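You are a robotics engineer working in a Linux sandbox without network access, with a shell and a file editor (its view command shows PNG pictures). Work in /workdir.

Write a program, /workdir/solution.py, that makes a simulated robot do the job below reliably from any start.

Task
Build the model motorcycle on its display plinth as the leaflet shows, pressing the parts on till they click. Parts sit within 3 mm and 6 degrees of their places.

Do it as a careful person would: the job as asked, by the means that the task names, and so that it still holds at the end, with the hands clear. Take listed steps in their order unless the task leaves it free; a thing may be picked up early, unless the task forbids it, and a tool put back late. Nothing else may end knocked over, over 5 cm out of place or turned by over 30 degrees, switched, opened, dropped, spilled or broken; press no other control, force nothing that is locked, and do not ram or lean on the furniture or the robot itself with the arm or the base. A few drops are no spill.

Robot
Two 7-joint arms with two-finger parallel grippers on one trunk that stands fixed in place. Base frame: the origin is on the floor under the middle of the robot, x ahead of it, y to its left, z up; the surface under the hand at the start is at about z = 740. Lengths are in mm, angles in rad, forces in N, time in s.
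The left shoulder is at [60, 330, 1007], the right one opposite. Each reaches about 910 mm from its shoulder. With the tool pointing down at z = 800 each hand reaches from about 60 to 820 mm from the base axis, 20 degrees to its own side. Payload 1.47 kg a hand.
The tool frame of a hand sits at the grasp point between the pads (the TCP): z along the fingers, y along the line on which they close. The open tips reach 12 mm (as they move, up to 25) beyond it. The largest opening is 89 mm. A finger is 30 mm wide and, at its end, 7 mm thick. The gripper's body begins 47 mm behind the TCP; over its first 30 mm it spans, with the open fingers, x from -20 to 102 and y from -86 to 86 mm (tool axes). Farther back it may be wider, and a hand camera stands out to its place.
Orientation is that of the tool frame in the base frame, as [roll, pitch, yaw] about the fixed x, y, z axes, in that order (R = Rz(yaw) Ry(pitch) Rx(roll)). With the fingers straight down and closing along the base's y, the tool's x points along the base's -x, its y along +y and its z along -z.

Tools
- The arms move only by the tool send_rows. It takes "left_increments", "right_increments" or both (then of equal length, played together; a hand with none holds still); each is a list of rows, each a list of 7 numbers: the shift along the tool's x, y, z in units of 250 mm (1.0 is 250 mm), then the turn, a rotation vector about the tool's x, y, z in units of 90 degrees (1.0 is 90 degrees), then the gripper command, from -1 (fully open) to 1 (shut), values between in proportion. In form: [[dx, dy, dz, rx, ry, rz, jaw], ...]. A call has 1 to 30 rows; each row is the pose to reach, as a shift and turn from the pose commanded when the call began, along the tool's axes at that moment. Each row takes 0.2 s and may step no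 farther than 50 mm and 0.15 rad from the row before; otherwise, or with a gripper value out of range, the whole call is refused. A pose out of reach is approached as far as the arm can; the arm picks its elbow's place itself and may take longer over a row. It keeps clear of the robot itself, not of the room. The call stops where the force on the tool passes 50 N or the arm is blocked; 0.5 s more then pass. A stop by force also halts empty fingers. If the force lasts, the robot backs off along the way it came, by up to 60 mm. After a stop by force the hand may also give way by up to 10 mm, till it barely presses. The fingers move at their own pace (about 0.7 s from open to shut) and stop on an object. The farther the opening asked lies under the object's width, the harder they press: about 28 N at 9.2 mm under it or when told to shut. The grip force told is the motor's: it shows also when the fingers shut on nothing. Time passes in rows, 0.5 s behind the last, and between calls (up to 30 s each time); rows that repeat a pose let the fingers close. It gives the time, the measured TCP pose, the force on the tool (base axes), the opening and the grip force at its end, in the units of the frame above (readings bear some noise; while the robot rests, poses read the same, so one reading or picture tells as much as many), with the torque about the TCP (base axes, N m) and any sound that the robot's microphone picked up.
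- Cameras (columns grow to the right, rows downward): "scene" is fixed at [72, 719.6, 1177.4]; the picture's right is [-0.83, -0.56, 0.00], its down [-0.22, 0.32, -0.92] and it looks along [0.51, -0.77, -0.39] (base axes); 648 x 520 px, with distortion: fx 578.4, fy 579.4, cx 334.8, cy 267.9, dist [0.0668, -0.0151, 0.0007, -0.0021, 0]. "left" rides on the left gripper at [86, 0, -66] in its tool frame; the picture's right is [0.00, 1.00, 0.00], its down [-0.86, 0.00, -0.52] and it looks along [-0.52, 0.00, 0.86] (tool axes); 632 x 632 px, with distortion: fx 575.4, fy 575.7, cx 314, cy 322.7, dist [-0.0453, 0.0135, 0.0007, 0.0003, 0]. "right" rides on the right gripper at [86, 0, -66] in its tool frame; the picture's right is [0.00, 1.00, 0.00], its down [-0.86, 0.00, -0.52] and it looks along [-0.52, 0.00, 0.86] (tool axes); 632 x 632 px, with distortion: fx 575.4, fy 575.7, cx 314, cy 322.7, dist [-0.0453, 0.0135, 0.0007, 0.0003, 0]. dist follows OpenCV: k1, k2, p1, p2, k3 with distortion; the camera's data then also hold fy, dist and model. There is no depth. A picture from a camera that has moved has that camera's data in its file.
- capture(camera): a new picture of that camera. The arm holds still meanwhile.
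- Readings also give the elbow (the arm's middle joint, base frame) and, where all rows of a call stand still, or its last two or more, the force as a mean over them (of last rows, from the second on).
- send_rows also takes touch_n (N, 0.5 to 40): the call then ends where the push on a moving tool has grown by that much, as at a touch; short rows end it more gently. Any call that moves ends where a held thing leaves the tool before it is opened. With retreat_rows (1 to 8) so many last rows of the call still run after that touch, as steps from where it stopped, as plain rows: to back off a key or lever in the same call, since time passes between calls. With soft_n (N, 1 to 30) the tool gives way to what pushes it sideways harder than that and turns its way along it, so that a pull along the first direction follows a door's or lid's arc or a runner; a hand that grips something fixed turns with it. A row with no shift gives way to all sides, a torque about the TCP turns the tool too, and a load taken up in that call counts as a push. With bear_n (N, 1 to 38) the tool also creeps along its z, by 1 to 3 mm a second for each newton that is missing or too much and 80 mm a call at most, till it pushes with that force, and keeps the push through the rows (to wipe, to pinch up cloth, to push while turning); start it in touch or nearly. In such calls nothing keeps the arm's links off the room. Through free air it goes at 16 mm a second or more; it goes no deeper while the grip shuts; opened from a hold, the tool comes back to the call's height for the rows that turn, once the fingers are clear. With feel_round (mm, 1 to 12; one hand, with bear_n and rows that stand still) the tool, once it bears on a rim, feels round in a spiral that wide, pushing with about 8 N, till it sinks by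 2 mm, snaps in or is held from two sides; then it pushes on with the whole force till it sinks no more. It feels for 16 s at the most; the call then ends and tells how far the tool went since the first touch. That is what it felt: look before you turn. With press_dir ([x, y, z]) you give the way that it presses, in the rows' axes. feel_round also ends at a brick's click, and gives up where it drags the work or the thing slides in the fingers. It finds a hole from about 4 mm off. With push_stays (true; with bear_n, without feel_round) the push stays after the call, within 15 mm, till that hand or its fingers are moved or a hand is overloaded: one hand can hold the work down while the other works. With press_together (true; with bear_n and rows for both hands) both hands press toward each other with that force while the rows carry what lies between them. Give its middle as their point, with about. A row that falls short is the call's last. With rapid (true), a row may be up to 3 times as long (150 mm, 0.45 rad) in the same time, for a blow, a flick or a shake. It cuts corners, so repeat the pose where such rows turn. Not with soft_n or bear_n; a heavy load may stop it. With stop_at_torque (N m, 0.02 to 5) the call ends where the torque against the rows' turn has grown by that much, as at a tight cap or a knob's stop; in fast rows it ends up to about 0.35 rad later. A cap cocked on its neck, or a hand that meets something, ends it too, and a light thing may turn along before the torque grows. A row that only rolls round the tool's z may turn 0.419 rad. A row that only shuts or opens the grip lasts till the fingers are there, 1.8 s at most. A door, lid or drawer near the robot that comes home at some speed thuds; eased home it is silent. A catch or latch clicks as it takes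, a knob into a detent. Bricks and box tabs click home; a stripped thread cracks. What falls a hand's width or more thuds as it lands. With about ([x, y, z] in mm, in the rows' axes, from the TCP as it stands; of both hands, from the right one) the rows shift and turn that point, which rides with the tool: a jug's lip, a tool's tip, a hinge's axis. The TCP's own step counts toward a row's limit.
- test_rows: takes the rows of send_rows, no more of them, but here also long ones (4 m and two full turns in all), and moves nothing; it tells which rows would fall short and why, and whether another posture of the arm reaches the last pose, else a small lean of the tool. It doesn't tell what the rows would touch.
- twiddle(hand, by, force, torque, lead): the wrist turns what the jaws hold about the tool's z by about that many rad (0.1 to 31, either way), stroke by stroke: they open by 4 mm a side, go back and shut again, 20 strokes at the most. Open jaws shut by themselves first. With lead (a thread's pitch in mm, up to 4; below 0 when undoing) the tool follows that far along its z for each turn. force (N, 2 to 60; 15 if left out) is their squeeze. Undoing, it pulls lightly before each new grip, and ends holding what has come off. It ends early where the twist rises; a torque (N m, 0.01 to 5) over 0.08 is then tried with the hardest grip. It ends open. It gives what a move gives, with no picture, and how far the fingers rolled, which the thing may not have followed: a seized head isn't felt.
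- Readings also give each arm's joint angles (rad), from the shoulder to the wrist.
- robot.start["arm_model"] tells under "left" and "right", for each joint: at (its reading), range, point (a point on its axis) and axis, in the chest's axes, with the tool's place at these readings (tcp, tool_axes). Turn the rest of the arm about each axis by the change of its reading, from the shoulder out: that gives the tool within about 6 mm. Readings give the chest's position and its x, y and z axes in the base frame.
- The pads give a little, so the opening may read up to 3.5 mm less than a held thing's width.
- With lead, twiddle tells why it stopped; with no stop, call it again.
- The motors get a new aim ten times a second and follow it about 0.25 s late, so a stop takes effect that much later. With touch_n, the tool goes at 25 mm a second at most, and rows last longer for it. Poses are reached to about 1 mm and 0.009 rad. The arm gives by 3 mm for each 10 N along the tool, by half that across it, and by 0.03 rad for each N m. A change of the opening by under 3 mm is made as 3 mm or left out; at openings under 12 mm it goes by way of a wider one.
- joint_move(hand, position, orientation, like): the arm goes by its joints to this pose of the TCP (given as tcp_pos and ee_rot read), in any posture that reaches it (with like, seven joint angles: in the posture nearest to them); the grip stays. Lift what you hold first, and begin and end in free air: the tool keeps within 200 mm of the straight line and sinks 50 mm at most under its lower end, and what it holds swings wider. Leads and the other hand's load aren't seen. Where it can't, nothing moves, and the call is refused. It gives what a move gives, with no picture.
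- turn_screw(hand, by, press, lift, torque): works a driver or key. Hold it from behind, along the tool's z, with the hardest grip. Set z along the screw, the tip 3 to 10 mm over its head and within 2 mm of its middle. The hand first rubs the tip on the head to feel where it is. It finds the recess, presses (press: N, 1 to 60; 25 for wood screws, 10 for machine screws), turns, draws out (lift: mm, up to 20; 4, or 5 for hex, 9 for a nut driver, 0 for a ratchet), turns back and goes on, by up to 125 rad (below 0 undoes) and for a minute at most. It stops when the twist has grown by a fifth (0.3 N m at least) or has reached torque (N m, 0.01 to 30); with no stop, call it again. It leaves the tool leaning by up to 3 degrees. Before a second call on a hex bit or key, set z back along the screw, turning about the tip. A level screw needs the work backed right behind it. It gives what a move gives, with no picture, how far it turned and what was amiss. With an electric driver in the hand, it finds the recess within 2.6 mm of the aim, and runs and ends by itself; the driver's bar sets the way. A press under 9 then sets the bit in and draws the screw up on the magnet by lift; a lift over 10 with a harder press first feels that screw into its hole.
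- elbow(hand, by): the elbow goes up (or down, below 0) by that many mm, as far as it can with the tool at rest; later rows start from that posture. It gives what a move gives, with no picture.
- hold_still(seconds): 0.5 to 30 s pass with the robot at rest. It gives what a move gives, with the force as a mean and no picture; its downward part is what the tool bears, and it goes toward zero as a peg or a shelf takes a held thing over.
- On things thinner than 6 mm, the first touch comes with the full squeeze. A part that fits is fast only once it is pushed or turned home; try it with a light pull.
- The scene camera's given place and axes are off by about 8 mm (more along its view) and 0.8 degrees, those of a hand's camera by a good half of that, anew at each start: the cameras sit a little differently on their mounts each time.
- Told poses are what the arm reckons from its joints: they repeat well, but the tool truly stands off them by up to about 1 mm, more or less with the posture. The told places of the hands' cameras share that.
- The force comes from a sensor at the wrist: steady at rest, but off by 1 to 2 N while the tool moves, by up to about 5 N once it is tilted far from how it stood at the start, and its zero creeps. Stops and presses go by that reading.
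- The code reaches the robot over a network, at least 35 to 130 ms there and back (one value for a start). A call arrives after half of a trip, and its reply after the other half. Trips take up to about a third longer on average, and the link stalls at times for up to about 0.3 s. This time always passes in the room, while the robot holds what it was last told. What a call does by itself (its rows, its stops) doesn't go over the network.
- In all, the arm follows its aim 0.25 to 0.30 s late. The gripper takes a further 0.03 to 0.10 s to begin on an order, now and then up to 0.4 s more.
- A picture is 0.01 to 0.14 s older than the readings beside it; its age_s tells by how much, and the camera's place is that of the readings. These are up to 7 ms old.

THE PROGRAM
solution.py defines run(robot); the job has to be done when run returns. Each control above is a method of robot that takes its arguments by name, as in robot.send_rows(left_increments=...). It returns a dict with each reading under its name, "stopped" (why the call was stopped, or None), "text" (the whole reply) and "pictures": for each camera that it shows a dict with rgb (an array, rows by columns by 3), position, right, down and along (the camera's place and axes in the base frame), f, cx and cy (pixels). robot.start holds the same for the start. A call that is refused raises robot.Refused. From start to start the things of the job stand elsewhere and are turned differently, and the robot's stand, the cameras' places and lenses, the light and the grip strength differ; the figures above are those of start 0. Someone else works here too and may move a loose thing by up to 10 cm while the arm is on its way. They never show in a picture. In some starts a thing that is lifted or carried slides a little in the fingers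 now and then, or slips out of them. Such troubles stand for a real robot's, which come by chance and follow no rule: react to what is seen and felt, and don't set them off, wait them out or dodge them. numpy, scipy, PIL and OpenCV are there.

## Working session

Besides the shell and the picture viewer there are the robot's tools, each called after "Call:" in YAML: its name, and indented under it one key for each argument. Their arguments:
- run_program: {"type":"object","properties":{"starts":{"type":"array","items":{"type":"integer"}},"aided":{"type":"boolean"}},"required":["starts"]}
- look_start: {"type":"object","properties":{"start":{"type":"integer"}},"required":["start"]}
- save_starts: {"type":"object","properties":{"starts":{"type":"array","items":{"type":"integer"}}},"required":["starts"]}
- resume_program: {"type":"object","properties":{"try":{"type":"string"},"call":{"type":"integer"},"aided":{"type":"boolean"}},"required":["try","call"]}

Start 0 reads:
clock: 0.0
left_tcp_pos: [358.4, 158.0, 1091.0]
left_ee_rot: [-3.142, 0.0, -3.14]
left_wrist_force: [0.0, 0.0, 0.0]
left_moment: [0.0, 0.0, 0.0]
left_width: 88.9
left_finger_force: 0.0
left_joint angles: [1.121, -0.511, -0.443, 2.11, -0.213, 1.503, -2.398]
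left_elbow: [36.0, 432.1, 1286.0]
right_tcp_pos: [473.8, -203.2, 987.5]
right_ee_rot: [-3.141, 0.0, -3.14]
right_wrist_force: [0.0, 0.0, 0.0]
right_moment: [0.0, 0.0, 0.0]
right_width: 88.9
right_finger_force: 0.0
right_joint angles: [1.726, -0.524, -1.223, 2.101, -0.513, 1.276, -2.429]
right_elbow: [128.9, -452.0, 1270.0]
chest position: [-0.1, 0.0, 1007.0]
chest axes: [[1.0, 0.0004, 0.0], [-0.0004, 1.0, 0.0], [0.0, 0.0, 1.0]]
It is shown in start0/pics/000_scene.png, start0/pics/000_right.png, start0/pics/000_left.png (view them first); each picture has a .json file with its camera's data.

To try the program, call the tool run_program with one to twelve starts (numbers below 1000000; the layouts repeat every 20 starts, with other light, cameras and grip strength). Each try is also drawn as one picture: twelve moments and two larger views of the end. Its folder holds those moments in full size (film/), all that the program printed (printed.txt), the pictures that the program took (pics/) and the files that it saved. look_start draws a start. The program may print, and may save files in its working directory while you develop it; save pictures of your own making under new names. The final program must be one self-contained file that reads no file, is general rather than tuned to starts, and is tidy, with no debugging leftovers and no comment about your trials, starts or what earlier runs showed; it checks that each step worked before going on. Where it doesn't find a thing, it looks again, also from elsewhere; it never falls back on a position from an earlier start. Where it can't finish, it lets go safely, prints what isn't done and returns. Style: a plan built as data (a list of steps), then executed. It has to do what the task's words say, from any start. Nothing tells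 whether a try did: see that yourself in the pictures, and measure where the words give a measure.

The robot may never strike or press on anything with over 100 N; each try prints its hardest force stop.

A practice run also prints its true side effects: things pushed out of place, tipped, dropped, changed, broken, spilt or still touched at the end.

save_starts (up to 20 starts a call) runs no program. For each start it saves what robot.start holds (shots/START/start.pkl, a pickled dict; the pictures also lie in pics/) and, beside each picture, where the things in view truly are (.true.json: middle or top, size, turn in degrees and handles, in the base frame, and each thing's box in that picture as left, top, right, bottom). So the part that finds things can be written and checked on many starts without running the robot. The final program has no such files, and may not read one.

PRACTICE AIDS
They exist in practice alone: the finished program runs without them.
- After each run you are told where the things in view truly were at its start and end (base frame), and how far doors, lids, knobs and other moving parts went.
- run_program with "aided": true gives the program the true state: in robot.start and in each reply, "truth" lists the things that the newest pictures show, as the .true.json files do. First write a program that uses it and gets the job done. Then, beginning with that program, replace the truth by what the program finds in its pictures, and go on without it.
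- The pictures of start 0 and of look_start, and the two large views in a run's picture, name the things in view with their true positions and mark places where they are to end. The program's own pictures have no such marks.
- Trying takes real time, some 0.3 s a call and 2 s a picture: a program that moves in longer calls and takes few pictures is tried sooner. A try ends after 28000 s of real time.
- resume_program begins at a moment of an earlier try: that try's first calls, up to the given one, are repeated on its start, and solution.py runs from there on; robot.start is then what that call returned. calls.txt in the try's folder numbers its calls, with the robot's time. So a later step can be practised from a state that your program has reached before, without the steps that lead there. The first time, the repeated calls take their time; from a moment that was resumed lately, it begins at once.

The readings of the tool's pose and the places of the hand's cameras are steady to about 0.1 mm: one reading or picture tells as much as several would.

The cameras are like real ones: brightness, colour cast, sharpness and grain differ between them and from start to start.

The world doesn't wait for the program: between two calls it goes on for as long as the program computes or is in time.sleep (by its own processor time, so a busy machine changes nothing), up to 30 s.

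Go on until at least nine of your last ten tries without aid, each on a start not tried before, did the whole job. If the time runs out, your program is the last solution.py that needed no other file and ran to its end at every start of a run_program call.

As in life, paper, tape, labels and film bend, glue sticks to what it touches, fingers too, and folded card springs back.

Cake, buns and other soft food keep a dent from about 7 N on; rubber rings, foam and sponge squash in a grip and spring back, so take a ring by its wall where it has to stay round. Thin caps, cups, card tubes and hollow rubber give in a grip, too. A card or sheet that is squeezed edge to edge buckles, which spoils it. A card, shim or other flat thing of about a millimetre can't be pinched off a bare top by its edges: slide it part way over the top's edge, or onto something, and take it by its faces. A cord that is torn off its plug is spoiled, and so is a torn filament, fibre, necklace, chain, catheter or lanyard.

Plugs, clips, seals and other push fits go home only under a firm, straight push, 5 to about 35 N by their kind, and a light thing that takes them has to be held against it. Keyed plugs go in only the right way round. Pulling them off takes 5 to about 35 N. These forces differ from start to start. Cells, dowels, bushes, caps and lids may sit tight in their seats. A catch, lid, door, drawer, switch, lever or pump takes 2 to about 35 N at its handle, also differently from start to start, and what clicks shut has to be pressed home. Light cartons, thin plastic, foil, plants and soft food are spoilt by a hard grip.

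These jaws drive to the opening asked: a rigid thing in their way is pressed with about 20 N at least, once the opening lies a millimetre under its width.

```bash
cd /workdir; ls -laR . | head -50; cat start0/pics/*.json; nproc; python3 -V; python3 -c "import cv2, scipy, numpy; print(cv2.__version__, scipy.__version__, numpy.__version__)"
```

```text
.:
total 16
drwxr-xr-x  4 agent agent 4096 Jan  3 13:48 .
drwxr-xr-x 22 root  root  4096 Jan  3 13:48 ..
drwxr-xr-x  2 agent agent 4096 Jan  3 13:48 pics
drwxr-xr-x  3 agent agent 4096 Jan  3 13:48 start0

./pics:
total 8
drwxr-xr-x 2 agent agent 4096 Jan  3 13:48 .
drwxr-xr-x 4 agent agent 4096 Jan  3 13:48 ..

./start0:
total 12
drwxr-xr-x 3 agent agent 4096 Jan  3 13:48 .
drwxr-xr-x 4 agent agent 4096 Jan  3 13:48 ..
drwxr-xr-x 2 agent agent 4096 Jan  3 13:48 pics

./start0/pics:
total 1616
drwxr-xr-x 2 agent agent   4096 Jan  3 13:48 .
drwxr-xr-x 3 agent agent   4096 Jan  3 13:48 ..
-rw-r--r-- 1 agent agent    272 Jan  1  1970 000_left.json
-rw-r--r-- 1 agent agent 513642 Jan  1  1970 000_left.png
-rw-r--r-- 1 agent agent    273 Jan  1  1970 000_right.json
-rw-r--r-- 1 agent agent 563276 Jan  1  1970 000_right.png
-rw-r--r-- 1 agent agent    274 Jan  1  1970 000_scene.json
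-rw-r--r-- 1 agent agent 549488 Jan  1  1970 000_scene.png
{"position": [271.4, 156.7, 1155.8], "right": [-0.0014, 1.0, -0.0003], "down": [0.8552, 0.0014, 0.5183], "along": [0.5183, 0.0005, -0.8552], "f": 575.4, "cx": 314.0, "cy": 322.7, "fy": 575.7, "dist": [-0.0453, 0.0135, 0.0007, 0.0003, 0], "model": "radial", "age_s": 0.047}{"position": [388.0, -202.4, 1054.2], "right": [-0.0024, 1.0, -0.0007], "down": [0.8556, 0.0025, 0.5177], "along": [0.5177, 0.0006, -0.8556], "f": 575.4, "cx": 314.0, "cy": 322.7, "fy": 575.7, "dist": [-0.0453, 0.0135, 0.0007, 0.0003, 0], "model": "radial", "age_s": 0.039}{"position": [72.0, 719.6, 1177.4], "right": [-0.8316, -0.5554, 0.0], "down": [-0.2155, 0.3226, -0.9217], "along": [0.5119, -0.7664, -0.388], "f": 578.4, "cx": 334.8, "cy": 267.9, "fy": 579.4, "dist": [0.0668, -0.0151, 0.0007, -0.0021, 0], "model": "radial", "age_s": 0.021}2
Python 3.13.15
4.12.0 1.16.1 2.3.5
```

View /workdir/start0/pics/000_scene.png

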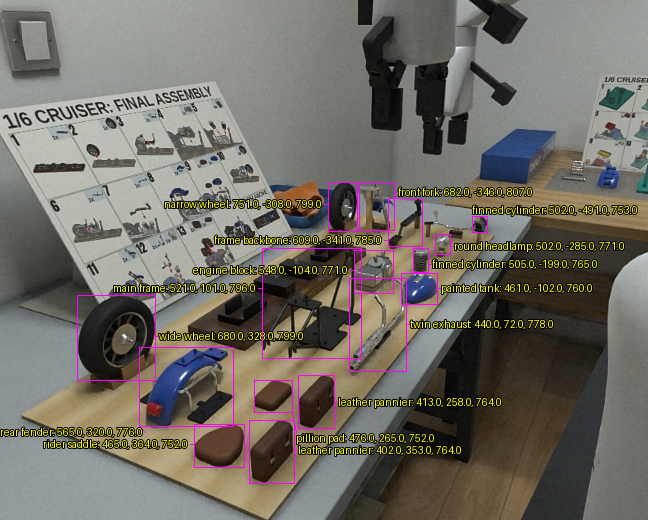

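View /workdir/start0/pics/000_right.png

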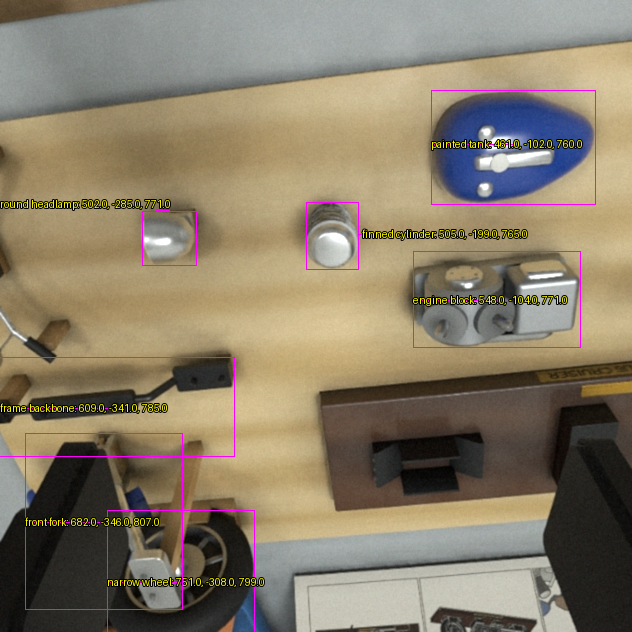

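View /workdir/start0/pics/000_left.png

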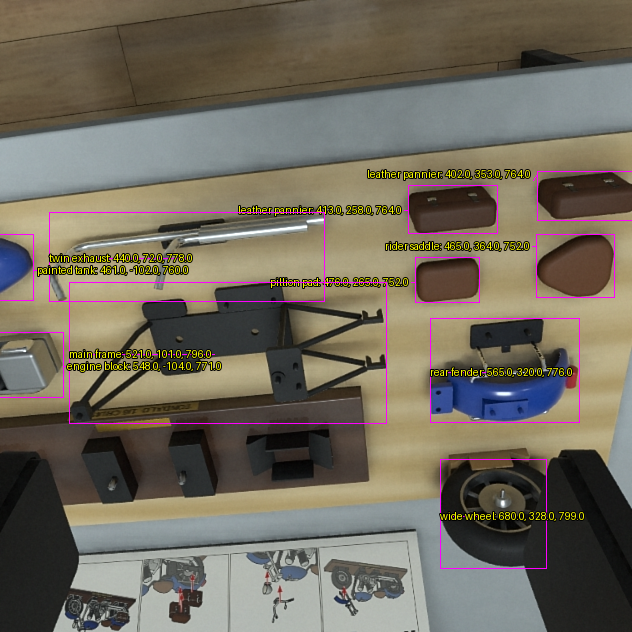

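Call:
save_starts:
  starts: [0,1,2,3,4,5,6,7,8,9,10,11,12,13,14,15,16,17,18,19]

```text
shots/0: start.pkl, pics/000_scene.true.json, pics/000_right.true.json, pics/000_left.true.json
shots/1: start.pkl, pics/000_scene.true.json, pics/000_right.true.json, pics/000_left.true.json
shots/2: start.pkl, pics/000_scene.true.json, pics/000_right.true.json, pics/000_left.true.json
shots/3: start.pkl, pics/000_scene.true.json, pics/000_right.true.json, pics/000_left.true.json
shots/4: start.pkl, pics/000_scene.true.json, pics/000_right.true.json, pics/000_left.true.json
shots/5: start.pkl, pics/000_scene.true.json, pics/000_right.true.json, pics/000_left.true.json
shots/6: start.pkl, pics/000_scene.true.json, pics/000_right.true.json, pics/000_left.true.json
shots/7: start.pkl, pics/000_scene.true.json, pics/000_right.true.json, pics/000_left.true.json
shots/8: start.pkl, pics/000_scene.true.json, pics/000_right.true.json, pics/000_left.true.json
shots/9: start.pkl, pics/000_scene.true.json, pics/000_right.true.json, pics/000_left.true.json
shots/10: start.pkl, pics/000_scene.true.json, pics/000_right.true.json, pics/000_left.true.json
shots/11: start.pkl, pics/000_scene.true.json, pics/000_right.true.json, pics/000_left.true.json
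shots/12: start.pkl, pics/000_scene.true.json, pics/000_right.true.json, pics/000_left.true.json
shots/13: start.pkl, pics/000_scene.true.json, pics/000_right.true.json, pics/000_left.true.json
shots/14: start.pkl, pics/000_scene.true.json, pics/000_right.true.json, pics/000_left.true.json
shots/15: start.pkl, pics/000_scene.true.json, pics/000_right.true.json, pics/000_left.true.json
shots/16: start.pkl, pics/000_scene.true.json, pics/000_right.true.json, pics/000_left.true.json
shots/17: start.pkl, pics/000_scene.true.json, pics/000_right.true.json, pics/000_left.true.json
shots/18: start.pkl, pics/000_scene.true.json, pics/000_right.true.json, pics/000_left.true.json
shots/19: start.pkl, pics/000_scene.true.json, pics/000_right.true.json, pics/000_left.true.json
```

Call:
look_start:
  start: 1

```text
clock: 0.0
left_tcp_pos: [388.9, 44.8, 1062.0]
left_ee_rot: [-3.142, -0.002, 3.142]
left_wrist_force: [0.0, 0.0, 0.0]
left_moment: [0.0, 0.0, 0.0]
left_width: 88.9
left_finger_force: 0.1
left_joint angles: [0.602, -0.15, 0.103, 1.929, 0.016, 1.361, -2.44]
left_elbow: [63.9, 321.1, 1305.1]
right_tcp_pos: [446.2, -324.6, 1058.5]
right_ee_rot: [-3.141, 0.0, -3.142]
right_wrist_force: [0.0, 0.0, 0.0]
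right_moment: [0.0, 0.0, 0.0]
right_width: 88.9
right_finger_force: 0.1
right_joint angles: [1.4, -0.763, -0.974, 2.054, -0.607, 1.578, -2.564]
right_elbow: [71.9, -515.9, 1239.0]
chest position: [0.0, -0.2, 1007.0]
chest axes: [[1.0, -0.0003, 0.0], [0.0003, 1.0, 0.0], [0.0, 0.0, 1.0]]
pictures: runs/002_start1/pics/000_scene.png, runs/002_start1/pics/000_right.png, runs/002_start1/pics/000_left.png
```

```bash
cd /workdir; ls -R shots/0 runs; cat shots/0/pics/000_scene.true.json; echo; python3 -c "
import pickle
d=pickle.load(open('shots/0/start.pkl','rb'))
for k,v in d.items():
    if k=='pictures':
        for c,p in v.items(): print(c,{a:(b if a!='rgb' else b.shape) for a,b in p.items()})
    else: print(k,repr(v))
"
```

```text
runs:
002_start1

runs/002_start1:
pics

runs/002_start1/pics:
000_left.json
000_left.png
000_right.json
000_right.png
000_scene.json
000_scene.png

shots/0:
pics
start.pkl

shots/0/pics:
000_left.json
000_left.png
000_left.true.json
000_right.json
000_right.png
000_right.true.json
000_scene.json
000_scene.png
000_scene.true.json
{"time_s": 0.0, "things": [{"name": "wide wheel", "centre": [680.0, 328.0, 799.0], "size": [106.0, 48.0, 106.0], "yaw": -84.0, "tilt": 0, "foot_top_z": [746.0, 852.0], "box": [77, 295, 155, 380]}, {"name": "narrow wheel", "centre": [751.0, -308.0, 799.0], "size": [106.0, 44.0, 106.0], "yaw": -84.0, "tilt": 0, "foot_top_z": [746.0, 852.0], "box": [328, 182, 357, 231]}, {"name": "finned cylinder", "centre": [502.0, -491.0, 753.0], "size": [27.0, 27.0, 39.0], "yaw": -172.0, "tilt": 86, "foot_top_z": [738.0, 768.0], "box": [472, 216, 487, 232]}, {"name": "finned cylinder", "centre": [505.0, -199.0, 765.0], "size": [27.0, 27.0, 39.0], "yaw": -84.0, "tilt": 0, "foot_top_z": [746.0, 785.0], "box": [413, 248, 428, 272]}, {"name":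 "pillion pad", "centre": [476.0, 265.0, 752.0], "size": [48.0, 32.0, 12.0], "yaw": -84.0, "tilt": 0, "foot_top_z": [746.0, 758.0], "box": [254, 380, 292, 412]}, {"name": "leather pannier", "centre": [402.0, 353.0, 764.0], "size": [57.0, 20.0, 37.0], "yaw": -84.0, "tilt": 0, "foot_top_z": [746.0, 783.0], "box": [249, 420, 294, 483]}, {"name": "leather pannier", "centre": [413.0, 258.0, 764.0], "size": [57.0, 20.0, 37.0], "yaw": -84.0, "tilt": 0, "foot_top_z": [746.0, 783.0], "box": [298, 375, 334, 428]}, {"name": "main frame", "centre": [521.0, 101.0, 796.0], "size": [228.0, 78.0, 99.0], "yaw": -84.0, "tilt": 0, "foot_top_z": [746.0, 845.0], "box": [262, 248, 361, 358]}, {"name": "engine block", "centre": [548.0, -104.0, 771.0], "size": [88.0, 46.0, 50.0], "yaw": -84.0, "tilt": 0, "foot_top_z": [746.0, 796.0], "box": [354, 250, 393, 293]}, {"name": "twin exhaust", "centre": [440.0, 72.0, 778.0], "size": [195.0, 25.0, 64.0], "yaw": -84.0, "tilt": 0, "foot_top_z": [746.0, 810.0], "box": [349, 278, 406, 371]}, {"name": "frame backbone", "centre": [609.0, -341.0, 785.0], "size": [159.0, 18.0, 63.0], "yaw": -84.0, "tilt": 0, "foot_top_z": [754.0, 817.0], "box": [388, 198, 422, 246]}, {"name": "rear fender", "centre": [565.0, 320.0, 776.0], "size": [126.0, 98.0, 59.0], "yaw": -84.0, "tilt": 0, "foot_top_z": [746.0, 805.0], "box": [139, 347, 233, 426]}, {"name": "painted tank", "centre": [461.0, -102.0, 760.0], "size": [84.0, 56.0, 28.0], "yaw": -84.0, "tilt": 0, "foot_top_z": [746.0, 773.0], "box": [401, 273, 437, 304]}, {"name": "rider saddle", "centre": [465.0, 364.0, 752.0], "size": [56.0, 50.0, 12.0], "yaw": -84.0, "tilt": 0, "foot_top_z": [746.0, 758.0], "box": [194, 424, 244, 467]}, {"name": "front fork", "centre": [682.0, -346.0, 807.0], "size": [112.0, 46.0, 114.0], "yaw":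 -84.0, "tilt": 0, "foot_top_z": [750.0, 864.0], "box": [359, 182, 394, 230]}, {"name": "round headlamp", "centre": [502.0, -285.0, 771.0], "size": [26.0, 28.0, 34.0], "yaw": -84.0, "tilt": 0, "foot_top_z": [754.0, 788.0], "box": [435, 234, 450, 254]}]}
stopped None
text 'clock: 0.0\nleft_tcp_pos: [358.4, 158.0, 1091.0]\nleft_ee_rot: [-3.142, 0.0, -3.14]\nleft_wrist_force: [0.0, 0.0, 0.0]\nleft_moment: [0.0, 0.0, 0.0]\nleft_width: 88.9\nleft_finger_force: 0.0\nleft_joint angles: [1.121, -0.511, -0.443, 2.11, -0.213, 1.503, -2.398]\nleft_elbow: [36.0, 432.1, 1286.0]\nright_tcp_pos: [473.8, -203.2, 987.5]\nright_ee_rot: [-3.141, 0.0, -3.14]\nright_wrist_force: [0.0, 0.0, 0.0]\nright_moment: [0.0, 0.0, 0.0]\nright_width: 88.9\nright_finger_force: 0.0\nright_joint angles: [1.726, -0.524, -1.223, 2.101, -0.513, 1.276, -2.429]\nright_elbow: [128.9, -452.0, 1270.0]\nchest position: [-0.1, 0.0, 1007.0]\nchest axes: [[1.0, 0.0004, 0.0], [-0.0004, 1.0, 0.0], [0.0, 0.0, 1.0]]'
clock 0.0
left_tcp_pos [358.4, 158.0, 1091.0]
left_ee_rot [-3.142, 0.0, -3.14]
left_wrist_force [0.0, 0.0, 0.0]
left_moment [0.0, 0.0, 0.0]
left_width 88.9
left_finger_force 0.0
left_joint angles [1.121, -0.511, -0.443, 2.11, -0.213, 1.503, -2.398]
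left_elbow [36.0, 432.1, 1286.0]
right_tcp_pos [473.8, -203.2, 987.5]
right_ee_rot [-3.141, 0.0, -3.14]
right_wrist_force [0.0, 0.0, 0.0]
right_moment [0.0, 0.0, 0.0]
right_width 88.9
right_finger_force 0.0
right_joint angles [1.726, -0.524, -1.223, 2.101, -0.513, 1.276, -2.429]
right_elbow [128.9, -452.0, 1270.0]
chest position [-0.1, 0.0, 1007.0]
chest axes [[1.0, 0.0004, 0.0], [-0.0004, 1.0, 0.0], [0.0, 0.0, 1.0]]
scene {'position': array([  72. ,  719.6, 1177.4]), 'right': array([-0.8316, -0.5554,  0.    ]), 'down': array([-0.2155,  0.3226, -0.9217]), 'along': array([ 0.5119, -0.7664, -0.388 ]), 'f': 578.4, 'cx': 334.8, 'cy': 267.9, 'fy': 579.4, 'dist': array([ 0.0668, -0.0151,  0.0007, -0.0021,  0.    ]), 'model': 'radial', 'age_s': 0.021, 'rgb': (520, 648, 3)}
right {'position': array([ 388. , -202.4, 1054.2]), 'right': array([-2.4e-03,  1.0e+00, -7.0e-04]), 'down': array([0.8556, 0.0025, 0.5177]), 'along': array([ 5.177e-01,  6.000e-04, -8.556e-01]), 'f': 575.4, 'cx': 314.0, 'cy': 322.7, 'fy': 575.7, 'dist': array([-0.0453,  0.0135,  0.0007,  0.0003,  0.    ]), 'model': 'radial', 'age_s': 0.039, 'rgb': (632, 632, 3)}
left {'position': array([ 271.4,  156.7, 1155.8]), 'right': array([-1.4e-03,  1.0e+00, -3.0e-04]), 'down': array([0.8552, 0.0014, 0.5183]), 'along': array([ 5.183e-01,  5.000e-04, -8.552e-01]), 'f': 575.4, 'cx': 314.0, 'cy': 322.7, 'fy': 575.7, 'dist': array([-0.0453,  0.0135,  0.0007,  0.0003,  0.    ]), 'model': 'radial', 'age_s': 0.047, 'rgb': (632, 632, 3)}
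arm_model {'left': {'at': [1.12068, -0.51173, -0.44401, 2.11063, -0.21241, 1.50203, -2.39843], 'range': [[-3.05433, 3.05433], [-2.02458, 2.05949], [-3.05433, 3.05433], [-0.05236, 3.15905], [-3.05433, 3.05433], [-1.65806, 3.10669], [-3.05433, 3.05433]], 'point': [[60.0, 330.0, 0.0], [60.0, 330.0, 0.0], [-2.4, 459.2, 255.5], [35.9, 431.8, 278.7], [302.5, 209.3, 330.7], [302.5, 209.3, 330.7], [358.5, 157.9, 233.7]], 'axis': [[0.0, 0.0, -1.0], [0.9004, 0.435, 0.0], [0.213, -0.441, -0.8719], [0.6502, 0.73, -0.2103], [-0.735, 0.6745, 0.0687], [0.6761, 0.7368, 0.0001], [0.0, 0.0, 1.0]], 'slides': [False, False, False, False, False, False, False], 'tcp': [358.5, 157.9, 83.9], 'tool_axes': [[-1.0, -0.0007, 0.0], [-0.0007, 1.0, 0.0], [0.0, 0.0, -1.0]]}, 'right': {'at': [1.72683, -0.5236, -1.224, 2.10155, -0.51382, 1.27566, -2.42915], 'range': [[-3.05433, 3.05433], [-2.02458, 2.05949], [-3.05433, 3.05433], [-0.05236, 3.15905], [-3.05433, 3.05433], [-1.65806, 3.10669], [-3.05433, 3.05433]], 'point': [[60.0, -330.0, 0.0], [60.0, -330.0, 0.0], [82.8, -474.7, 253.7], [129.1, -451.8, 262.7], [416.4, -252.9, 227.3], [416.4, -252.9, 227.3], [473.8, -203.2, 130.2]], 'axis': [[0.0, 0.0, 1.0], [-0.9878, -0.1555, 0.0], [0.0777, -0.4939, 0.866], [-0.4624, 0.7517, 0.4702], [0.7224, 0.6269, -0.2918], [-0.6554, 0.7553, 0.0001], [-0.0007, -0.0005, -1.0]], 'slides': [False, False, False, False, False, False, False], 'tcp': [473.6, -203.2, -19.6], 'tool_axes': [[-1.0, -0.0022, 0.0007], [-0.0022, 1.0, -0.0005], [-0.0007, -0.0005, -1.0]]}}
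```

View /workdir/runs/002_start1/pics/000_scene.png

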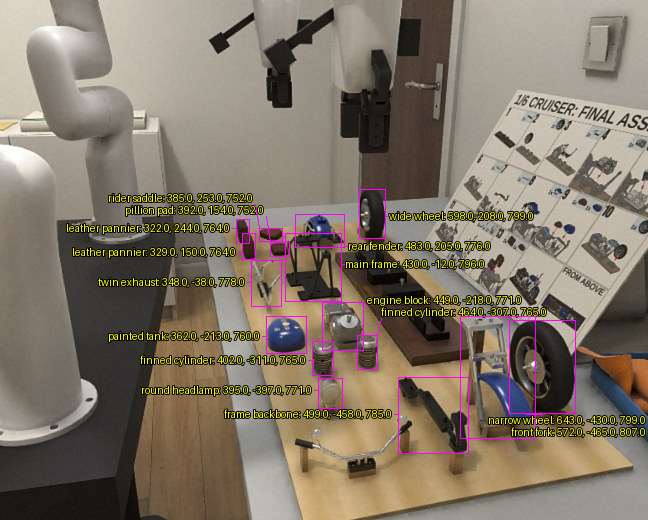

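```bash
cd /workdir; cat > dump.py <<'E'
import json,glob,numpy as np,pickle
for s in range(20):
    T={}
    for c in ['scene','left','right']:
        for t in json.load(open(f'shots/{s}/pics/000_{c}.true.json'))['things']:
            T[(t['name'],tuple(t['centre']))]=t
    d=pickle.load(open(f'shots/{s}/start.pkl','rb'))
    mf=[t for t in T.values() if t['name']=='main frame'][0]
    a=np.radians(mf['yaw']);R=np.array([[np.cos(a),-np.sin(a),0],[np.sin(a),np.cos(a),0],[0,0,1]])
    print('==',s,mf['centre'],mf['yaw'],d['left_tcp_pos'],d['right_tcp_pos'],d['pictures']['scene']['position'],d['chest position'], d['pictures']['left']['f'],d['pictures']['left']['rgb'].shape)
    for k in sorted(T):
        t=T[k]
        l=R.T@(np.array(t['centre'])-mf['centre'])
        print('   %-18s'%t['name'],np.round(l),t['size'],t['yaw']-mf['yaw'],t['tilt'],t['foot_top_z'],{a:b for a,b in t.items() if a not in('name','centre','size','yaw','tilt','foot_top_z','box')})
E
python3 dump.py > dump.txt; grep == dump.txt; head -75 dump.txt
```

```text
== 0 [521.0, 101.0, 796.0] -84.0 [358.4, 158.0, 1091.0] [473.8, -203.2, 987.5] [  72.   719.6 1177.4] [-0.1, 0.0, 1007.0] 575.4 (632, 632, 3)
== 1 [430.0, -12.0, 796.0] -86.0 [388.9, 44.8, 1062.0] [446.2, -324.6, 1058.5] [ 288.1 -976.5 1168.7] [0.0, -0.2, 1007.0] 575.4 (632, 632, 3)
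== 2 [467.0, -22.0, 796.0] -93.0 [451.0, 104.1, 1008.1] [428.9, -342.9, 1054.0] [  63.3  670.2 1167.4] [0.1, -0.0, 1006.9] 575.4 (632, 632, 3)
== 3 [479.0, -62.0, 796.0] -92.0 [462.5, 16.7, 1024.3] [450.1, -363.4, 1054.0] [  99.8 -971.4 1129.9] [0.1, 0.3, 1006.9] 575.4 (632, 632, 3)
== 4 [460.0, 88.0, 796.0] -84.0 [439.3, 145.4, 1009.3] [437.5, -150.4, 994.2] [  70.1 -816.4 1115.6] [-0.2, 0.1, 1007.2] 575.4 (632, 632, 3)
== 5 [453.0, 146.0, 796.0] -89.0 [478.8, 237.9, 988.5] [446.2, -123.3, 999.2] [ 201.  -789.1 1192.2] [-0.0, -0.0, 1007.0] 575.4 (632, 632, 3)
== 6 [437.0, 89.0, 796.0] -89.0 [422.1, 188.3, 1041.0] [414.1, -207.2, 1073.7] [ 162.1  871.4 1087.5] [-0.1, -0.1, 1007.0] 575.4 (632, 632, 3)
== 7 [428.0, 100.0, 796.0] -86.0 [414.6, 204.9, 1091.7] [438.5, -147.7, 1065.0] [ 202.8  827.5 1168.5] [-0.0, 0.1, 1006.8] 575.4 (632, 632, 3)
== 8 [463.0, 152.0, 796.0] -85.0 [406.1, 222.1, 1034.0] [437.1, -152.4, 1014.6] [ 202.6  874.2 1149.6] [-0.1, 0.1, 1007.1] 575.4 (632, 632, 3)
== 9 [388.0, 7.0, 796.0] -90.0 [453.2, 94.0, 1033.8] [403.2, -227.1, 1057.4] [ 225.2  742.2 1135. ] [0.2, -0.0, 1007.2] 575.4 (632, 632, 3)
== 10 [460.0, -9.0, 796.0] -89.0 [389.0, 46.9, 1075.2] [431.8, -345.7, 1069.0] [ 129.8 -928.3 1146.9] [0.1, -0.1, 1007.0] 575.4 (632, 632, 3)
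== 11 [357.0, 131.0, 796.0] -89.0 [444.3, 290.5, 1027.9] [376.9, -106.6, 1092.1] [ 163.1 -785.5 1278.7] [0.1, -0.2, 1007.1] 575.4 (632, 632, 3)
== 12 [438.0, 92.0, 796.0] -85.0 [471.5, 199.1, 994.4] [437.7, -149.9, 1043.9] [  17.1 -797.5 1266.8] [0.0, -0.1, 1007.0] 575.4 (632, 632, 3)
== 13 [484.0, 88.0, 796.0] -83.0 [418.2, 198.9, 1034.5] [420.2, -195.1, 1067.4] [ 289.1 -853.6 1214.9] [0.3, 0.1, 1007.0] 575.4 (632, 632, 3)
== 14 [451.0, 184.0, 796.0] -86.0 [401.0, 300.7, 1084.2] [455.3, -85.3, 1010.8] [ 114.4  884.1 1177.6] [0.0, 0.1, 1007.0] 575.4 (632, 632, 3)
== 15 [479.0, 86.0, 796.0] -86.0 [427.0, 177.0, 1034.3] [360.6, -152.9, 1083.7] [  85.4  733.3 1185.1] [0.2, 0.1, 1007.0] 575.4 (632, 632, 3)
== 16 [391.0, 106.0, 796.0] -93.0 [433.0, 162.5, 1062.5] [481.0, -195.5, 995.1] [ 103.2  792.5 1215.6] [-0.1, 0.0, 1007.0] 575.4 (632, 632, 3)
== 17 [433.0, 80.0, 796.0] -88.0 [421.8, 190.5, 1069.5] [352.2, -170.7, 1094.9] [ 205.5  803.4 1128.5] [0.1, 0.2, 1007.2] 575.4 (632, 632, 3)
== 18 [479.0, 72.0, 796.0] -85.0 [374.8, 112.7, 1081.1] [445.0, -241.5, 1094.1] [  68.1  721.  1144.7] [-0.0, -0.2, 1007.0] 575.4 (632, 632, 3)
== 19 [460.0, -21.0, 796.0] -95.0 [384.5, 78.0, 1097.3] [471.0, -400.6, 1050.1] [  64.8 -869.4 1279.9] [-0.0, 0.1, 1007.0] 575.4 (632, 632, 3)
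== 0 [521.0, 101.0, 796.0] -84.0 [358.4, 158.0, 1091.0] [473.8, -203.2, 987.5] [  72.   719.6 1177.4] [-0.1, 0.0, 1007.0] 575.4 (632, 632, 3)
   engine block       [207.   5. -25.] [88.0, 46.0, 50.0] 0.0 0 [746.0, 796.0] {}
   finned cylinder    [587. -81. -43.] [27.0, 27.0, 39.0] -88.0 86 [738.0, 768.0] {}
   finned cylinder    [297. -47. -31.] [27.0, 27.0, 39.0] 0.0 0 [746.0, 785.0] {}
   frame backbone     [449.  41. -11.] [159.0, 18.0, 63.0] 0.0 0 [754.0, 817.0] {}
   front fork         [461. 113.  11.] [112.0, 46.0, 114.0] 0.0 0 [750.0, 864.0] {}
   leather pannier    [-263.  -92.  -32.] [57.0, 20.0, 37.0] 0.0 0 [746.0, 783.0] {}
   leather pannier    [-167.  -91.  -32.] [57.0, 20.0, 37.0] 0.0 0 [746.0, 783.0] {}
   main frame         [0. 0. 0.] [228.0, 78.0, 99.0] 0.0 0 [746.0, 845.0] {}
   narrow wheel       [431. 186.   3.] [106.0, 44.0, 106.0] 0.0 0 [746.0, 852.0] {}
   painted tank       [196. -81. -36.] [84.0, 56.0, 28.0] 0.0 0 [746.0, 773.0] {}
   pillion pad        [-168.  -28.  -44.] [48.0, 32.0, 12.0] 0.0 0 [746.0, 758.0] {}
   rear fender        [-213.   67.  -20.] [126.0, 98.0, 59.0] 0.0 0 [746.0, 805.0] {}
   rider saddle       [-267.  -28.  -44.] [56.0, 50.0, 12.0] 0.0 0 [746.0, 758.0] {}
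   round headlamp     [382. -59. -25.] [26.0, 28.0, 34.0] 0.0 0 [754.0, 788.0] {}
   twin exhaust       [ 20. -84. -18.] [195.0, 25.0, 64.0] 0.0 0 [746.0, 810.0] {}
   wide wheel         [-209.  182.    3.] [106.0, 48.0, 106.0] 0.0 0 [746.0, 852.0] {}
== 1 [430.0, -12.0, 796.0] -86.0 [388.9, 44.8, 1062.0] [446.2, -324.6, 1058.5] [ 288.1 -976.5 1168.7] [0.0, -0.2, 1007.0] 575.4 (632, 632, 3)
   engine block       [207.   5. -25.] [88.0, 46.0, 50.0] 0.0 0 [746.0, 796.0] {}
   finned cylinder    [296. -49. -31.] [27.0, 27.0, 39.0] 0.0 0 [746.0, 785.0] {}
   finned cylinder    [297.  13. -31.] [27.0, 27.0, 39.0] 0.0 0 [746.0, 785.0] {}
   frame backbone     [450.  38. -11.] [159.0, 18.0, 63.0] 0.0 0 [754.0, 817.0] {}
   front fork         [462. 110.  11.] [112.0, 46.0, 114.0] 0.0 0 [750.0, 864.0] {}
   leather pannier    [-263.  -90.  -32.] [57.0, 20.0, 37.0] 0.0 0 [746.0, 783.0] {}
   leather pannier    [-169.  -89.  -32.] [57.0, 20.0, 37.0] 0.0 0 [746.0, 783.0] {}
   main frame         [0. 0. 0.] [228.0, 78.0, 99.0] 0.0 0 [746.0, 845.0] {}
   narrow wheel       [432. 183.   3.] [106.0, 44.0, 106.0] 0.0 0 [746.0, 852.0] {}
   painted tank       [196. -82. -36.] [84.0, 56.0, 28.0] 0.0 0 [746.0, 773.0] {}
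   pillion pad        [-168.  -26.  -44.] [48.0, 32.0, 12.0] 0.0 0 [746.0, 758.0] {}
   rear fender        [-213.   68.  -20.] [126.0, 98.0, 59.0] 0.0 0 [746.0, 805.0] {}
   rider saddle       [-267.  -26.  -44.] [56.0, 50.0, 12.0] 0.0 0 [746.0, 758.0] {}
   round headlamp     [382. -62. -25.] [26.0, 28.0, 34.0] 0.0 0 [754.0, 788.0] {}
   twin exhaust       [ 20. -84. -18.] [195.0, 25.0, 64.0] 0.0 0 [746.0, 810.0] {}
   wide wheel         [-208.  183.    3.] [106.0, 48.0, 106.0] 0.0 0 [746.0, 852.0] {}
== 2 [467.0, -22.0, 796.0] -93.0 [451.0, 104.1, 1008.1] [428.9, -342.9, 1054.0] [  63.3  670.2 1167.4] [0.1, -0.0, 1006.9] 575.4 (632, 632, 3)
   engine block       [207.   2. -25.] [88.0, 46.0, 50.0] 0.0 0 [746.0, 796.0] {}
   finned cylinder    [297. -52. -31.] [27.0, 27.0, 39.0] 0.0 0 [746.0, 785.0] {}
   finned cylinder    [297.  11. -31.] [27.0, 27.0, 39.0] 0.0 0 [746.0, 785.0] {}
   frame backbone     [451.  34. -11.] [159.0, 18.0, 63.0] 0.0 0 [754.0, 817.0] {}
   front fork         [458.  86. -29.] [112.0, 46.0, 114.0] 119.0 93 [735.0, 800.0] {}
   leather pannier    [-169.  -89.  -32.] [57.0, 20.0, 37.0] 0.0 0 [746.0, 783.0] {}
   leather pannier    [-264.  -88.  -32.] [57.0, 20.0, 37.0] 0.0 0 [746.0, 783.0] {}
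   main frame         [0. 0. 0.] [228.0, 78.0, 99.0] 0.0 0 [746.0, 845.0] {}
   narrow wheel       [434. 179.   3.] [106.0, 44.0, 106.0] 0.0 0 [746.0, 852.0] {}
   painted tank       [196. -84. -36.] [84.0, 56.0, 28.0] 0.0 0 [746.0, 773.0] {}
   pillion pad        [-168.  -26.  -44.] [48.0, 32.0, 12.0] 0.0 0 [746.0, 758.0] {}
   rear fender        [-211.   69.  -20.] [126.0, 98.0, 59.0] 0.0 0 [746.0, 805.0] {}
   rider saddle       [-267.  -25.  -44.] [56.0, 50.0, 12.0] 0.0 0 [746.0, 758.0] {}
   round headlamp     [382. -65. -25.] [26.0, 28.0, 34.0] 0.0 0 [754.0, 788.0] {}
   twin exhaust       [ 20. -84. -18.] [195.0, 25.0, 64.0] 0.0 0 [746.0, 810.0] {}
   wide wheel         [-206.  184.    3.] [106.0, 48.0, 106.0] 0.0 0 [746.0, 852.0] {}
== 3 [479.0, -62.0, 796.0] -92.0 [462.5, 16.7, 1024.3] [450.1, -363.4, 1054.0] [  99.8 -971.4 1129.9] [0.1, 0.3, 1006.9] 575.4 (632, 632, 3)
   engine block       [207.   2. -25.] [88.0, 46.0, 50.0] 0.0 0 [746.0, 796.0] {}
   finned cylinder    [296. -52. -31.] [27.0, 27.0, 39.0] 0.0 0 [746.0, 785.0] {}
   finned cylinder    [297.  10. -31.] [27.0, 27.0, 39.0] 0.0 0 [746.0, 785.0] {}
   frame backbone     [450.  35. -11.] [159.0, 18.0, 63.0] 0.0 0 [754.0, 817.0] {}
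   front fork         [463. 106.  11.] [112.0, 46.0, 114.0] 0.0 0 [750.0, 864.0] {}
   leather pannier    [-169.  -88.  -32.] [57.0, 20.0, 37.0] 0.0 0 [746.0, 783.0] {}
   leather pannier    [-264.  -87.  -32.] [57.0, 20.0, 37.0] 0.0 0 [746.0, 783.0] {}
   main frame         [0. 0. 0.] [228.0, 78.0, 99.0] 0.0 0 [746.0, 845.0] {}
   narrow wheel       [433. 179.   3.] [106.0, 44.0, 106.0] 0.0 0 [746.0, 852.0] {}
   painted tank       [195. -83. -36.] [84.0, 56.0, 28.0] 0.0 0 [746.0, 773.0] {}
   pillion pad        [-168.  -25.  -44.] [48.0, 32.0, 12.0] 0.0 0 [746.0, 758.0] {}
   rear fender        [-212.   70.  -20.] [126.0, 98.0, 59.0] 0.0 0 [746.0, 805.0] {}
   rider saddle       [-267.  -24.  -44.] [56.0, 50.0, 12.0] 0.0 0 [746.0, 758.0] {}
   round headlamp     [380. -65. -25.] [26.0, 28.0, 34.0] 0.0 0 [754.0, 788.0] {}
   twin exhaust       [ 19. -83. -18.] [195.0, 25.0, 64.0] 0.0 0 [746.0, 810.0] {}
   wide wheel         [-207.  185.    3.] [106.0, 48.0, 106.0] 0.0 0 [746.0, 852.0] {}
== 4 [460.0, 88.0, 796.0] -84.0 [439.3, 145.4, 1009.3] [437.5, -150.4, 994.2] [  70.1 -816.4 1115.6] [-0.2, 0.1, 1007.2] 575.4 (632, 632, 3)
   engine block       [206.   2. -25.] [88.0, 46.0, 50.0] 0.0 0 [746.0, 796.0] {}
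   finned cylinder    [296. -51. -31.] [27.0, 27.0, 39.0] 0.0 0 [746.0, 785.0] {}
   finned cylinder    [297.  11. -31.] [27.0, 27.0, 39.0] 0.0 0 [746.0, 785.0] {}
   frame backbone     [449.  35. -11.] [159.0, 18.0, 63.0] 0.0 0 [754.0, 817.0] {}
   front fork         [463. 106.  11.] [112.0, 46.0, 114.0] 0.0 0 [750.0, 864.0] {}
   leather pannier    [-265.  -87.  -32.] [57.0, 20.0, 37.0] 0.0 0 [746.0, 783.0] {}
```

```bash
cd /workdir; awk '/^==/{print $1,$2; next} {print}' dump.txt | grep -v " 0.0 0 \[" ; for n in "engine" "cylinder" "backbone" "fork" "pannier" "narrow" "tank" "pillion" "fender" "saddle" "headlamp" "exhaust" "wide" "handle"; do echo $n $(grep -c $n dump.txt); done; awk '{print $1,$2}' dump.txt | sort | uniq -c | sort -rn | head -30
```

```text
== 0
   finned cylinder    [587. -81. -43.] [27.0, 27.0, 39.0] -88.0 86 [738.0, 768.0] {}
== 1
== 2
   front fork         [458.  86. -29.] [112.0, 46.0, 114.0] 119.0 93 [735.0, 800.0] {}
== 3
== 4
== 5
== 6
   narrow wheel       [506. 186.   3.] [106.0, 44.0, 106.0] 175.0 0 [746.0, 852.0] {}
   wide wheel         [-280.  207.    3.] [106.0, 48.0, 106.0] 77.0 0 [746.0, 852.0] {}
== 7
   front fork         [492. 134. -22.] [112.0, 46.0, 114.0] 17.0 61 [696.0, 853.0] {}
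== 8
   frame backbone     [510.  62. -43.] [159.0, 18.0, 63.0] 177.0 90 [744.0, 762.0] {}
== 9
== 10
== 11
== 12
   front fork         [467. 110. -22.] [112.0, 46.0, 114.0] 14.0 91 [745.0, 803.0] {}
== 13
== 14
   frame backbone     [461.  67. -42.] [159.0, 18.0, 63.0] 210.0 90 [744.0, 764.0] {}
== 15
== 16
== 17
== 18
== 19
   rider saddle       [-283.  -29.  -44.] [56.0, 50.0, 12.0] 273.0 0 [746.0, 758.0] {}
engine 20
cylinder 40
backbone 20
fork 20
pannier 40
narrow 20
tank 20
pillion 20
fender 20
saddle 20
headlamp 20
exhaust 20
wide 20
handle 0
     40 leather pannier
     40 finned cylinder
     20 wide wheel
     20 twin exhaust
     20 round headlamp
     20 rider saddle
     20 rear fender
     20 pillion pad
     20 painted tank
     20 narrow wheel
     20 main frame
     20 front fork
     20 frame backbone
     20 engine block
      1 == 9
      1 == 8
      1 == 7
      1 == 6
      1 == 5
      1 == 4
      1 == 3
      1 == 2
      1 == 19
      1 == 18
      1 == 17
      1 == 16
      1 == 15
      1 == 14
      1 == 13
      1 == 12
```

```bash
cd /workdir; python3 -c "
import cv2,numpy as np
for k in range(4):
    ims=[cv2.imread(f'shots/{s}/pics/000_scene.png') for s in range(k*6,min(20,k*6+6))]
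    while len(ims)<6: ims.append(np.zeros_like(ims[0]))
    cv2.imwrite(f'/tmp/m{k}.png',np.vstack([np.hstack(ims[:3]),np.hstack(ims[3:])]))
"
```

```text
(no output)
```

View /tmp/m0.png

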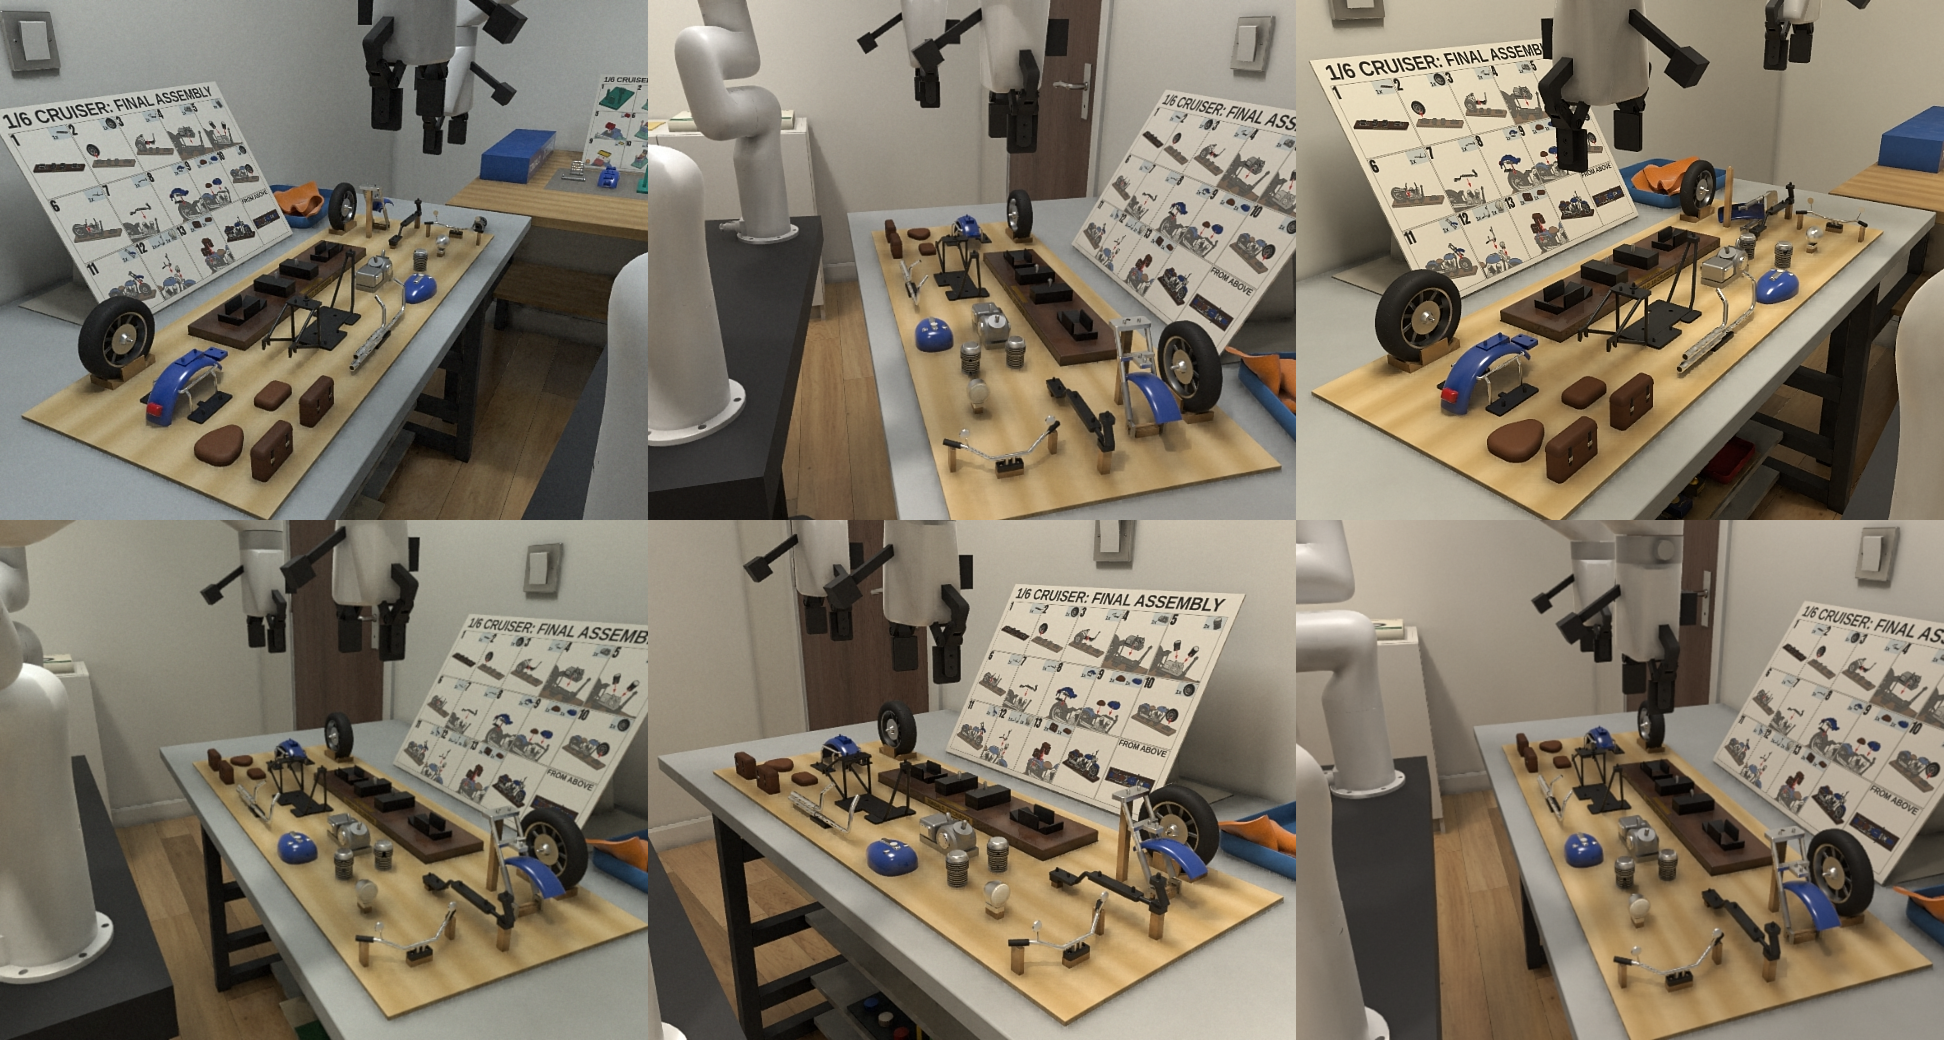

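Call:
save_starts:
  starts: [20,21,22,23,24,25,26,27,28,29,30,31,32,33,34,35,36,37,38,39]

```text
shots/20: start.pkl, pics/000_scene.true.json, pics/000_right.true.json, pics/000_left.true.json
shots/21: start.pkl, pics/000_scene.true.json, pics/000_right.true.json, pics/000_left.true.json
shots/22: start.pkl, pics/000_scene.true.json, pics/000_right.true.json, pics/000_left.true.json
shots/23: start.pkl, pics/000_scene.true.json, pics/000_right.true.json, pics/000_left.true.json
shots/24: start.pkl, pics/000_scene.true.json, pics/000_right.true.json, pics/000_left.true.json
shots/25: start.pkl, pics/000_scene.true.json, pics/000_right.true.json, pics/000_left.true.json
shots/26: start.pkl, pics/000_scene.true.json, pics/000_right.true.json, pics/000_left.true.json
shots/27: start.pkl, pics/000_scene.true.json, pics/000_right.true.json, pics/000_left.true.json
shots/28: start.pkl, pics/000_scene.true.json, pics/000_right.true.json, pics/000_left.true.json
shots/29: start.pkl, pics/000_scene.true.json, pics/000_right.true.json, pics/000_left.true.json
shots/30: start.pkl, pics/000_scene.true.json, pics/000_right.true.json, pics/000_left.true.json
shots/31: start.pkl, pics/000_scene.true.json, pics/000_right.true.json, pics/000_left.true.json
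shots/32: start.pkl, pics/000_scene.true.json, pics/000_right.true.json, pics/000_left.true.json
shots/33: start.pkl, pics/000_scene.true.json, pics/000_right.true.json, pics/000_left.true.json
shots/34: start.pkl, pics/000_scene.true.json, pics/000_right.true.json, pics/000_left.true.json
shots/35: start.pkl, pics/000_scene.true.json, pics/000_right.true.json, pics/000_left.true.json
shots/36: start.pkl, pics/000_scene.true.json, pics/000_right.true.json, pics/000_left.true.json
shots/37: start.pkl, pics/000_scene.true.json, pics/000_right.true.json, pics/000_left.true.json
shots/38: start.pkl, pics/000_scene.true.json, pics/000_right.true.json, pics/000_left.true.json
shots/39: start.pkl, pics/000_scene.true.json, pics/000_right.true.json, pics/000_left.true.json
```

```bash
cd /workdir; sed -i 's/for s in range(20)/import sys\nfor s in range(int(sys.argv[1]),int(sys.argv[2]))/' dump.py; python3 dump.py 20 40 > dump2.txt; awk '/^==/{print $1,$2,$3,$4,$5,$6; next} {print}' dump2.txt | grep -v " 0.0 0 \[" 
```

```text
== 20 [521.0, 101.0, 796.0] -84.0
   finned cylinder    [587. -81. -43.] [27.0, 27.0, 39.0] -88.0 86 [738.0, 768.0] {}
== 21 [430.0, -12.0, 796.0] -86.0
== 22 [467.0, -22.0, 796.0] -93.0
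   front fork         [458.  86. -29.] [112.0, 46.0, 114.0] 119.0 93 [735.0, 800.0] {}
== 23 [479.0, -62.0, 796.0] -92.0
== 24 [460.0, 88.0, 796.0] -84.0
== 25 [453.0, 146.0, 796.0] -89.0
== 26 [437.0, 89.0, 796.0] -89.0
   narrow wheel       [506. 186.   3.] [106.0, 44.0, 106.0] 175.0 0 [746.0, 852.0] {}
   wide wheel         [-280.  207.    3.] [106.0, 48.0, 106.0] 77.0 0 [746.0, 852.0] {}
== 27 [428.0, 100.0, 796.0] -86.0
   front fork         [492. 134. -22.] [112.0, 46.0, 114.0] 17.0 61 [696.0, 853.0] {}
== 28 [463.0, 152.0, 796.0] -85.0
   frame backbone     [510.  62. -43.] [159.0, 18.0, 63.0] 177.0 90 [744.0, 762.0] {}
== 29 [388.0, 7.0, 796.0] -90.0
== 30 [460.0, -9.0, 796.0] -89.0
== 31 [357.0, 131.0, 796.0] -89.0
== 32 [438.0, 92.0, 796.0] -85.0
   front fork         [467. 110. -22.] [112.0, 46.0, 114.0] 14.0 91 [745.0, 803.0] {}
== 33 [484.0, 88.0, 796.0] -83.0
== 34 [451.0, 184.0, 796.0] -86.0
   frame backbone     [461.  67. -42.] [159.0, 18.0, 63.0] 210.0 90 [744.0, 764.0] {}
== 35 [479.0, 86.0, 796.0] -86.0
== 36 [391.0, 106.0, 796.0] -93.0
== 37 [434.0, 80.0, 796.0] -88.0
== 38 [479.0, 72.0, 796.0] -85.0
== 39 [460.0, -21.0, 796.0] -95.0
   rider saddle       [-283.  -29.  -44.] [56.0, 50.0, 12.0] 273.0 0 [746.0, 758.0] {}
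```

```bash
cd /workdir; cat > solution.py <<'E'
import numpy as np, os, sys, time
from scipy.spatial.transform import Rotation as Rot
def rpy(e): return Rot.from_euler('xyz', e).as_matrix()
def Rz(a): return Rot.from_euler('z', a, degrees=True).as_matrix()
def Ry(a): return Rot.from_euler('y', a, degrees=True).as_matrix()
def Rx(a): return Rot.from_euler('x', a, degrees=True).as_matrix()
DOWN=np.diag([-1.,1,-1])
CAM=np.array([86.,0,-66]); LOOK=np.array([-0.518,0,0.855])
def run(robot):
    print(os.getcwd(), os.listdir('.'), os.path.exists('/workdir/dump.py'), os.cpu_count())
    print([m for m in dir(robot) if not m.startswith('_')])
    S={'r':robot.start}
    print(robot.start.get('truth'))
    def pose(h): return np.array(S['r'][h+'_tcp_pos']), rpy(S['r'][h+'_ee_rot'])
    def move(h,p,R,g=-1):
        p0,R0=pose(h)
        d=R0.T@(np.array(p)-p0); w=Rot.from_matrix(R0.T@R).as_rotvec()
        n=int(max(1,np.ceil(np.linalg.norm(d)/40),np.ceil(np.linalg.norm(w)/0.13)))
        rows=[list(d*(i+1)/n/250)+list(w*(i+1)/n/(np.pi/2))+[g] for i in range(n)]
        r=robot.send_rows(**{h+'_increments':rows}); S['r']=r
        p1,R1=pose(h)
        print(h,'err',np.round(p1-p,1),np.round(Rot.from_matrix(R1.T@R).as_rotvec(),4),r['stopped'],list(r['pictures']))
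        return r
    def look(h,target,dist,R):
        p=np.array(target)-R@LOOK*dist-R@CAM
        r=move(h,p,R)
        return robot.capture(camera=h)
    r=look('left',[800,-40,900],380,Ry(-20)@DOWN)
    print(r['text']); print(r.keys())
    r=move('left',[400,100,1050],DOWN); print(r['text'])
    r=look('right',[800,-200,900],380,Ry(-20)@DOWN)
    r=move('right',[400,-300,1050],DOWN)
E
```

```text
(no output)
```

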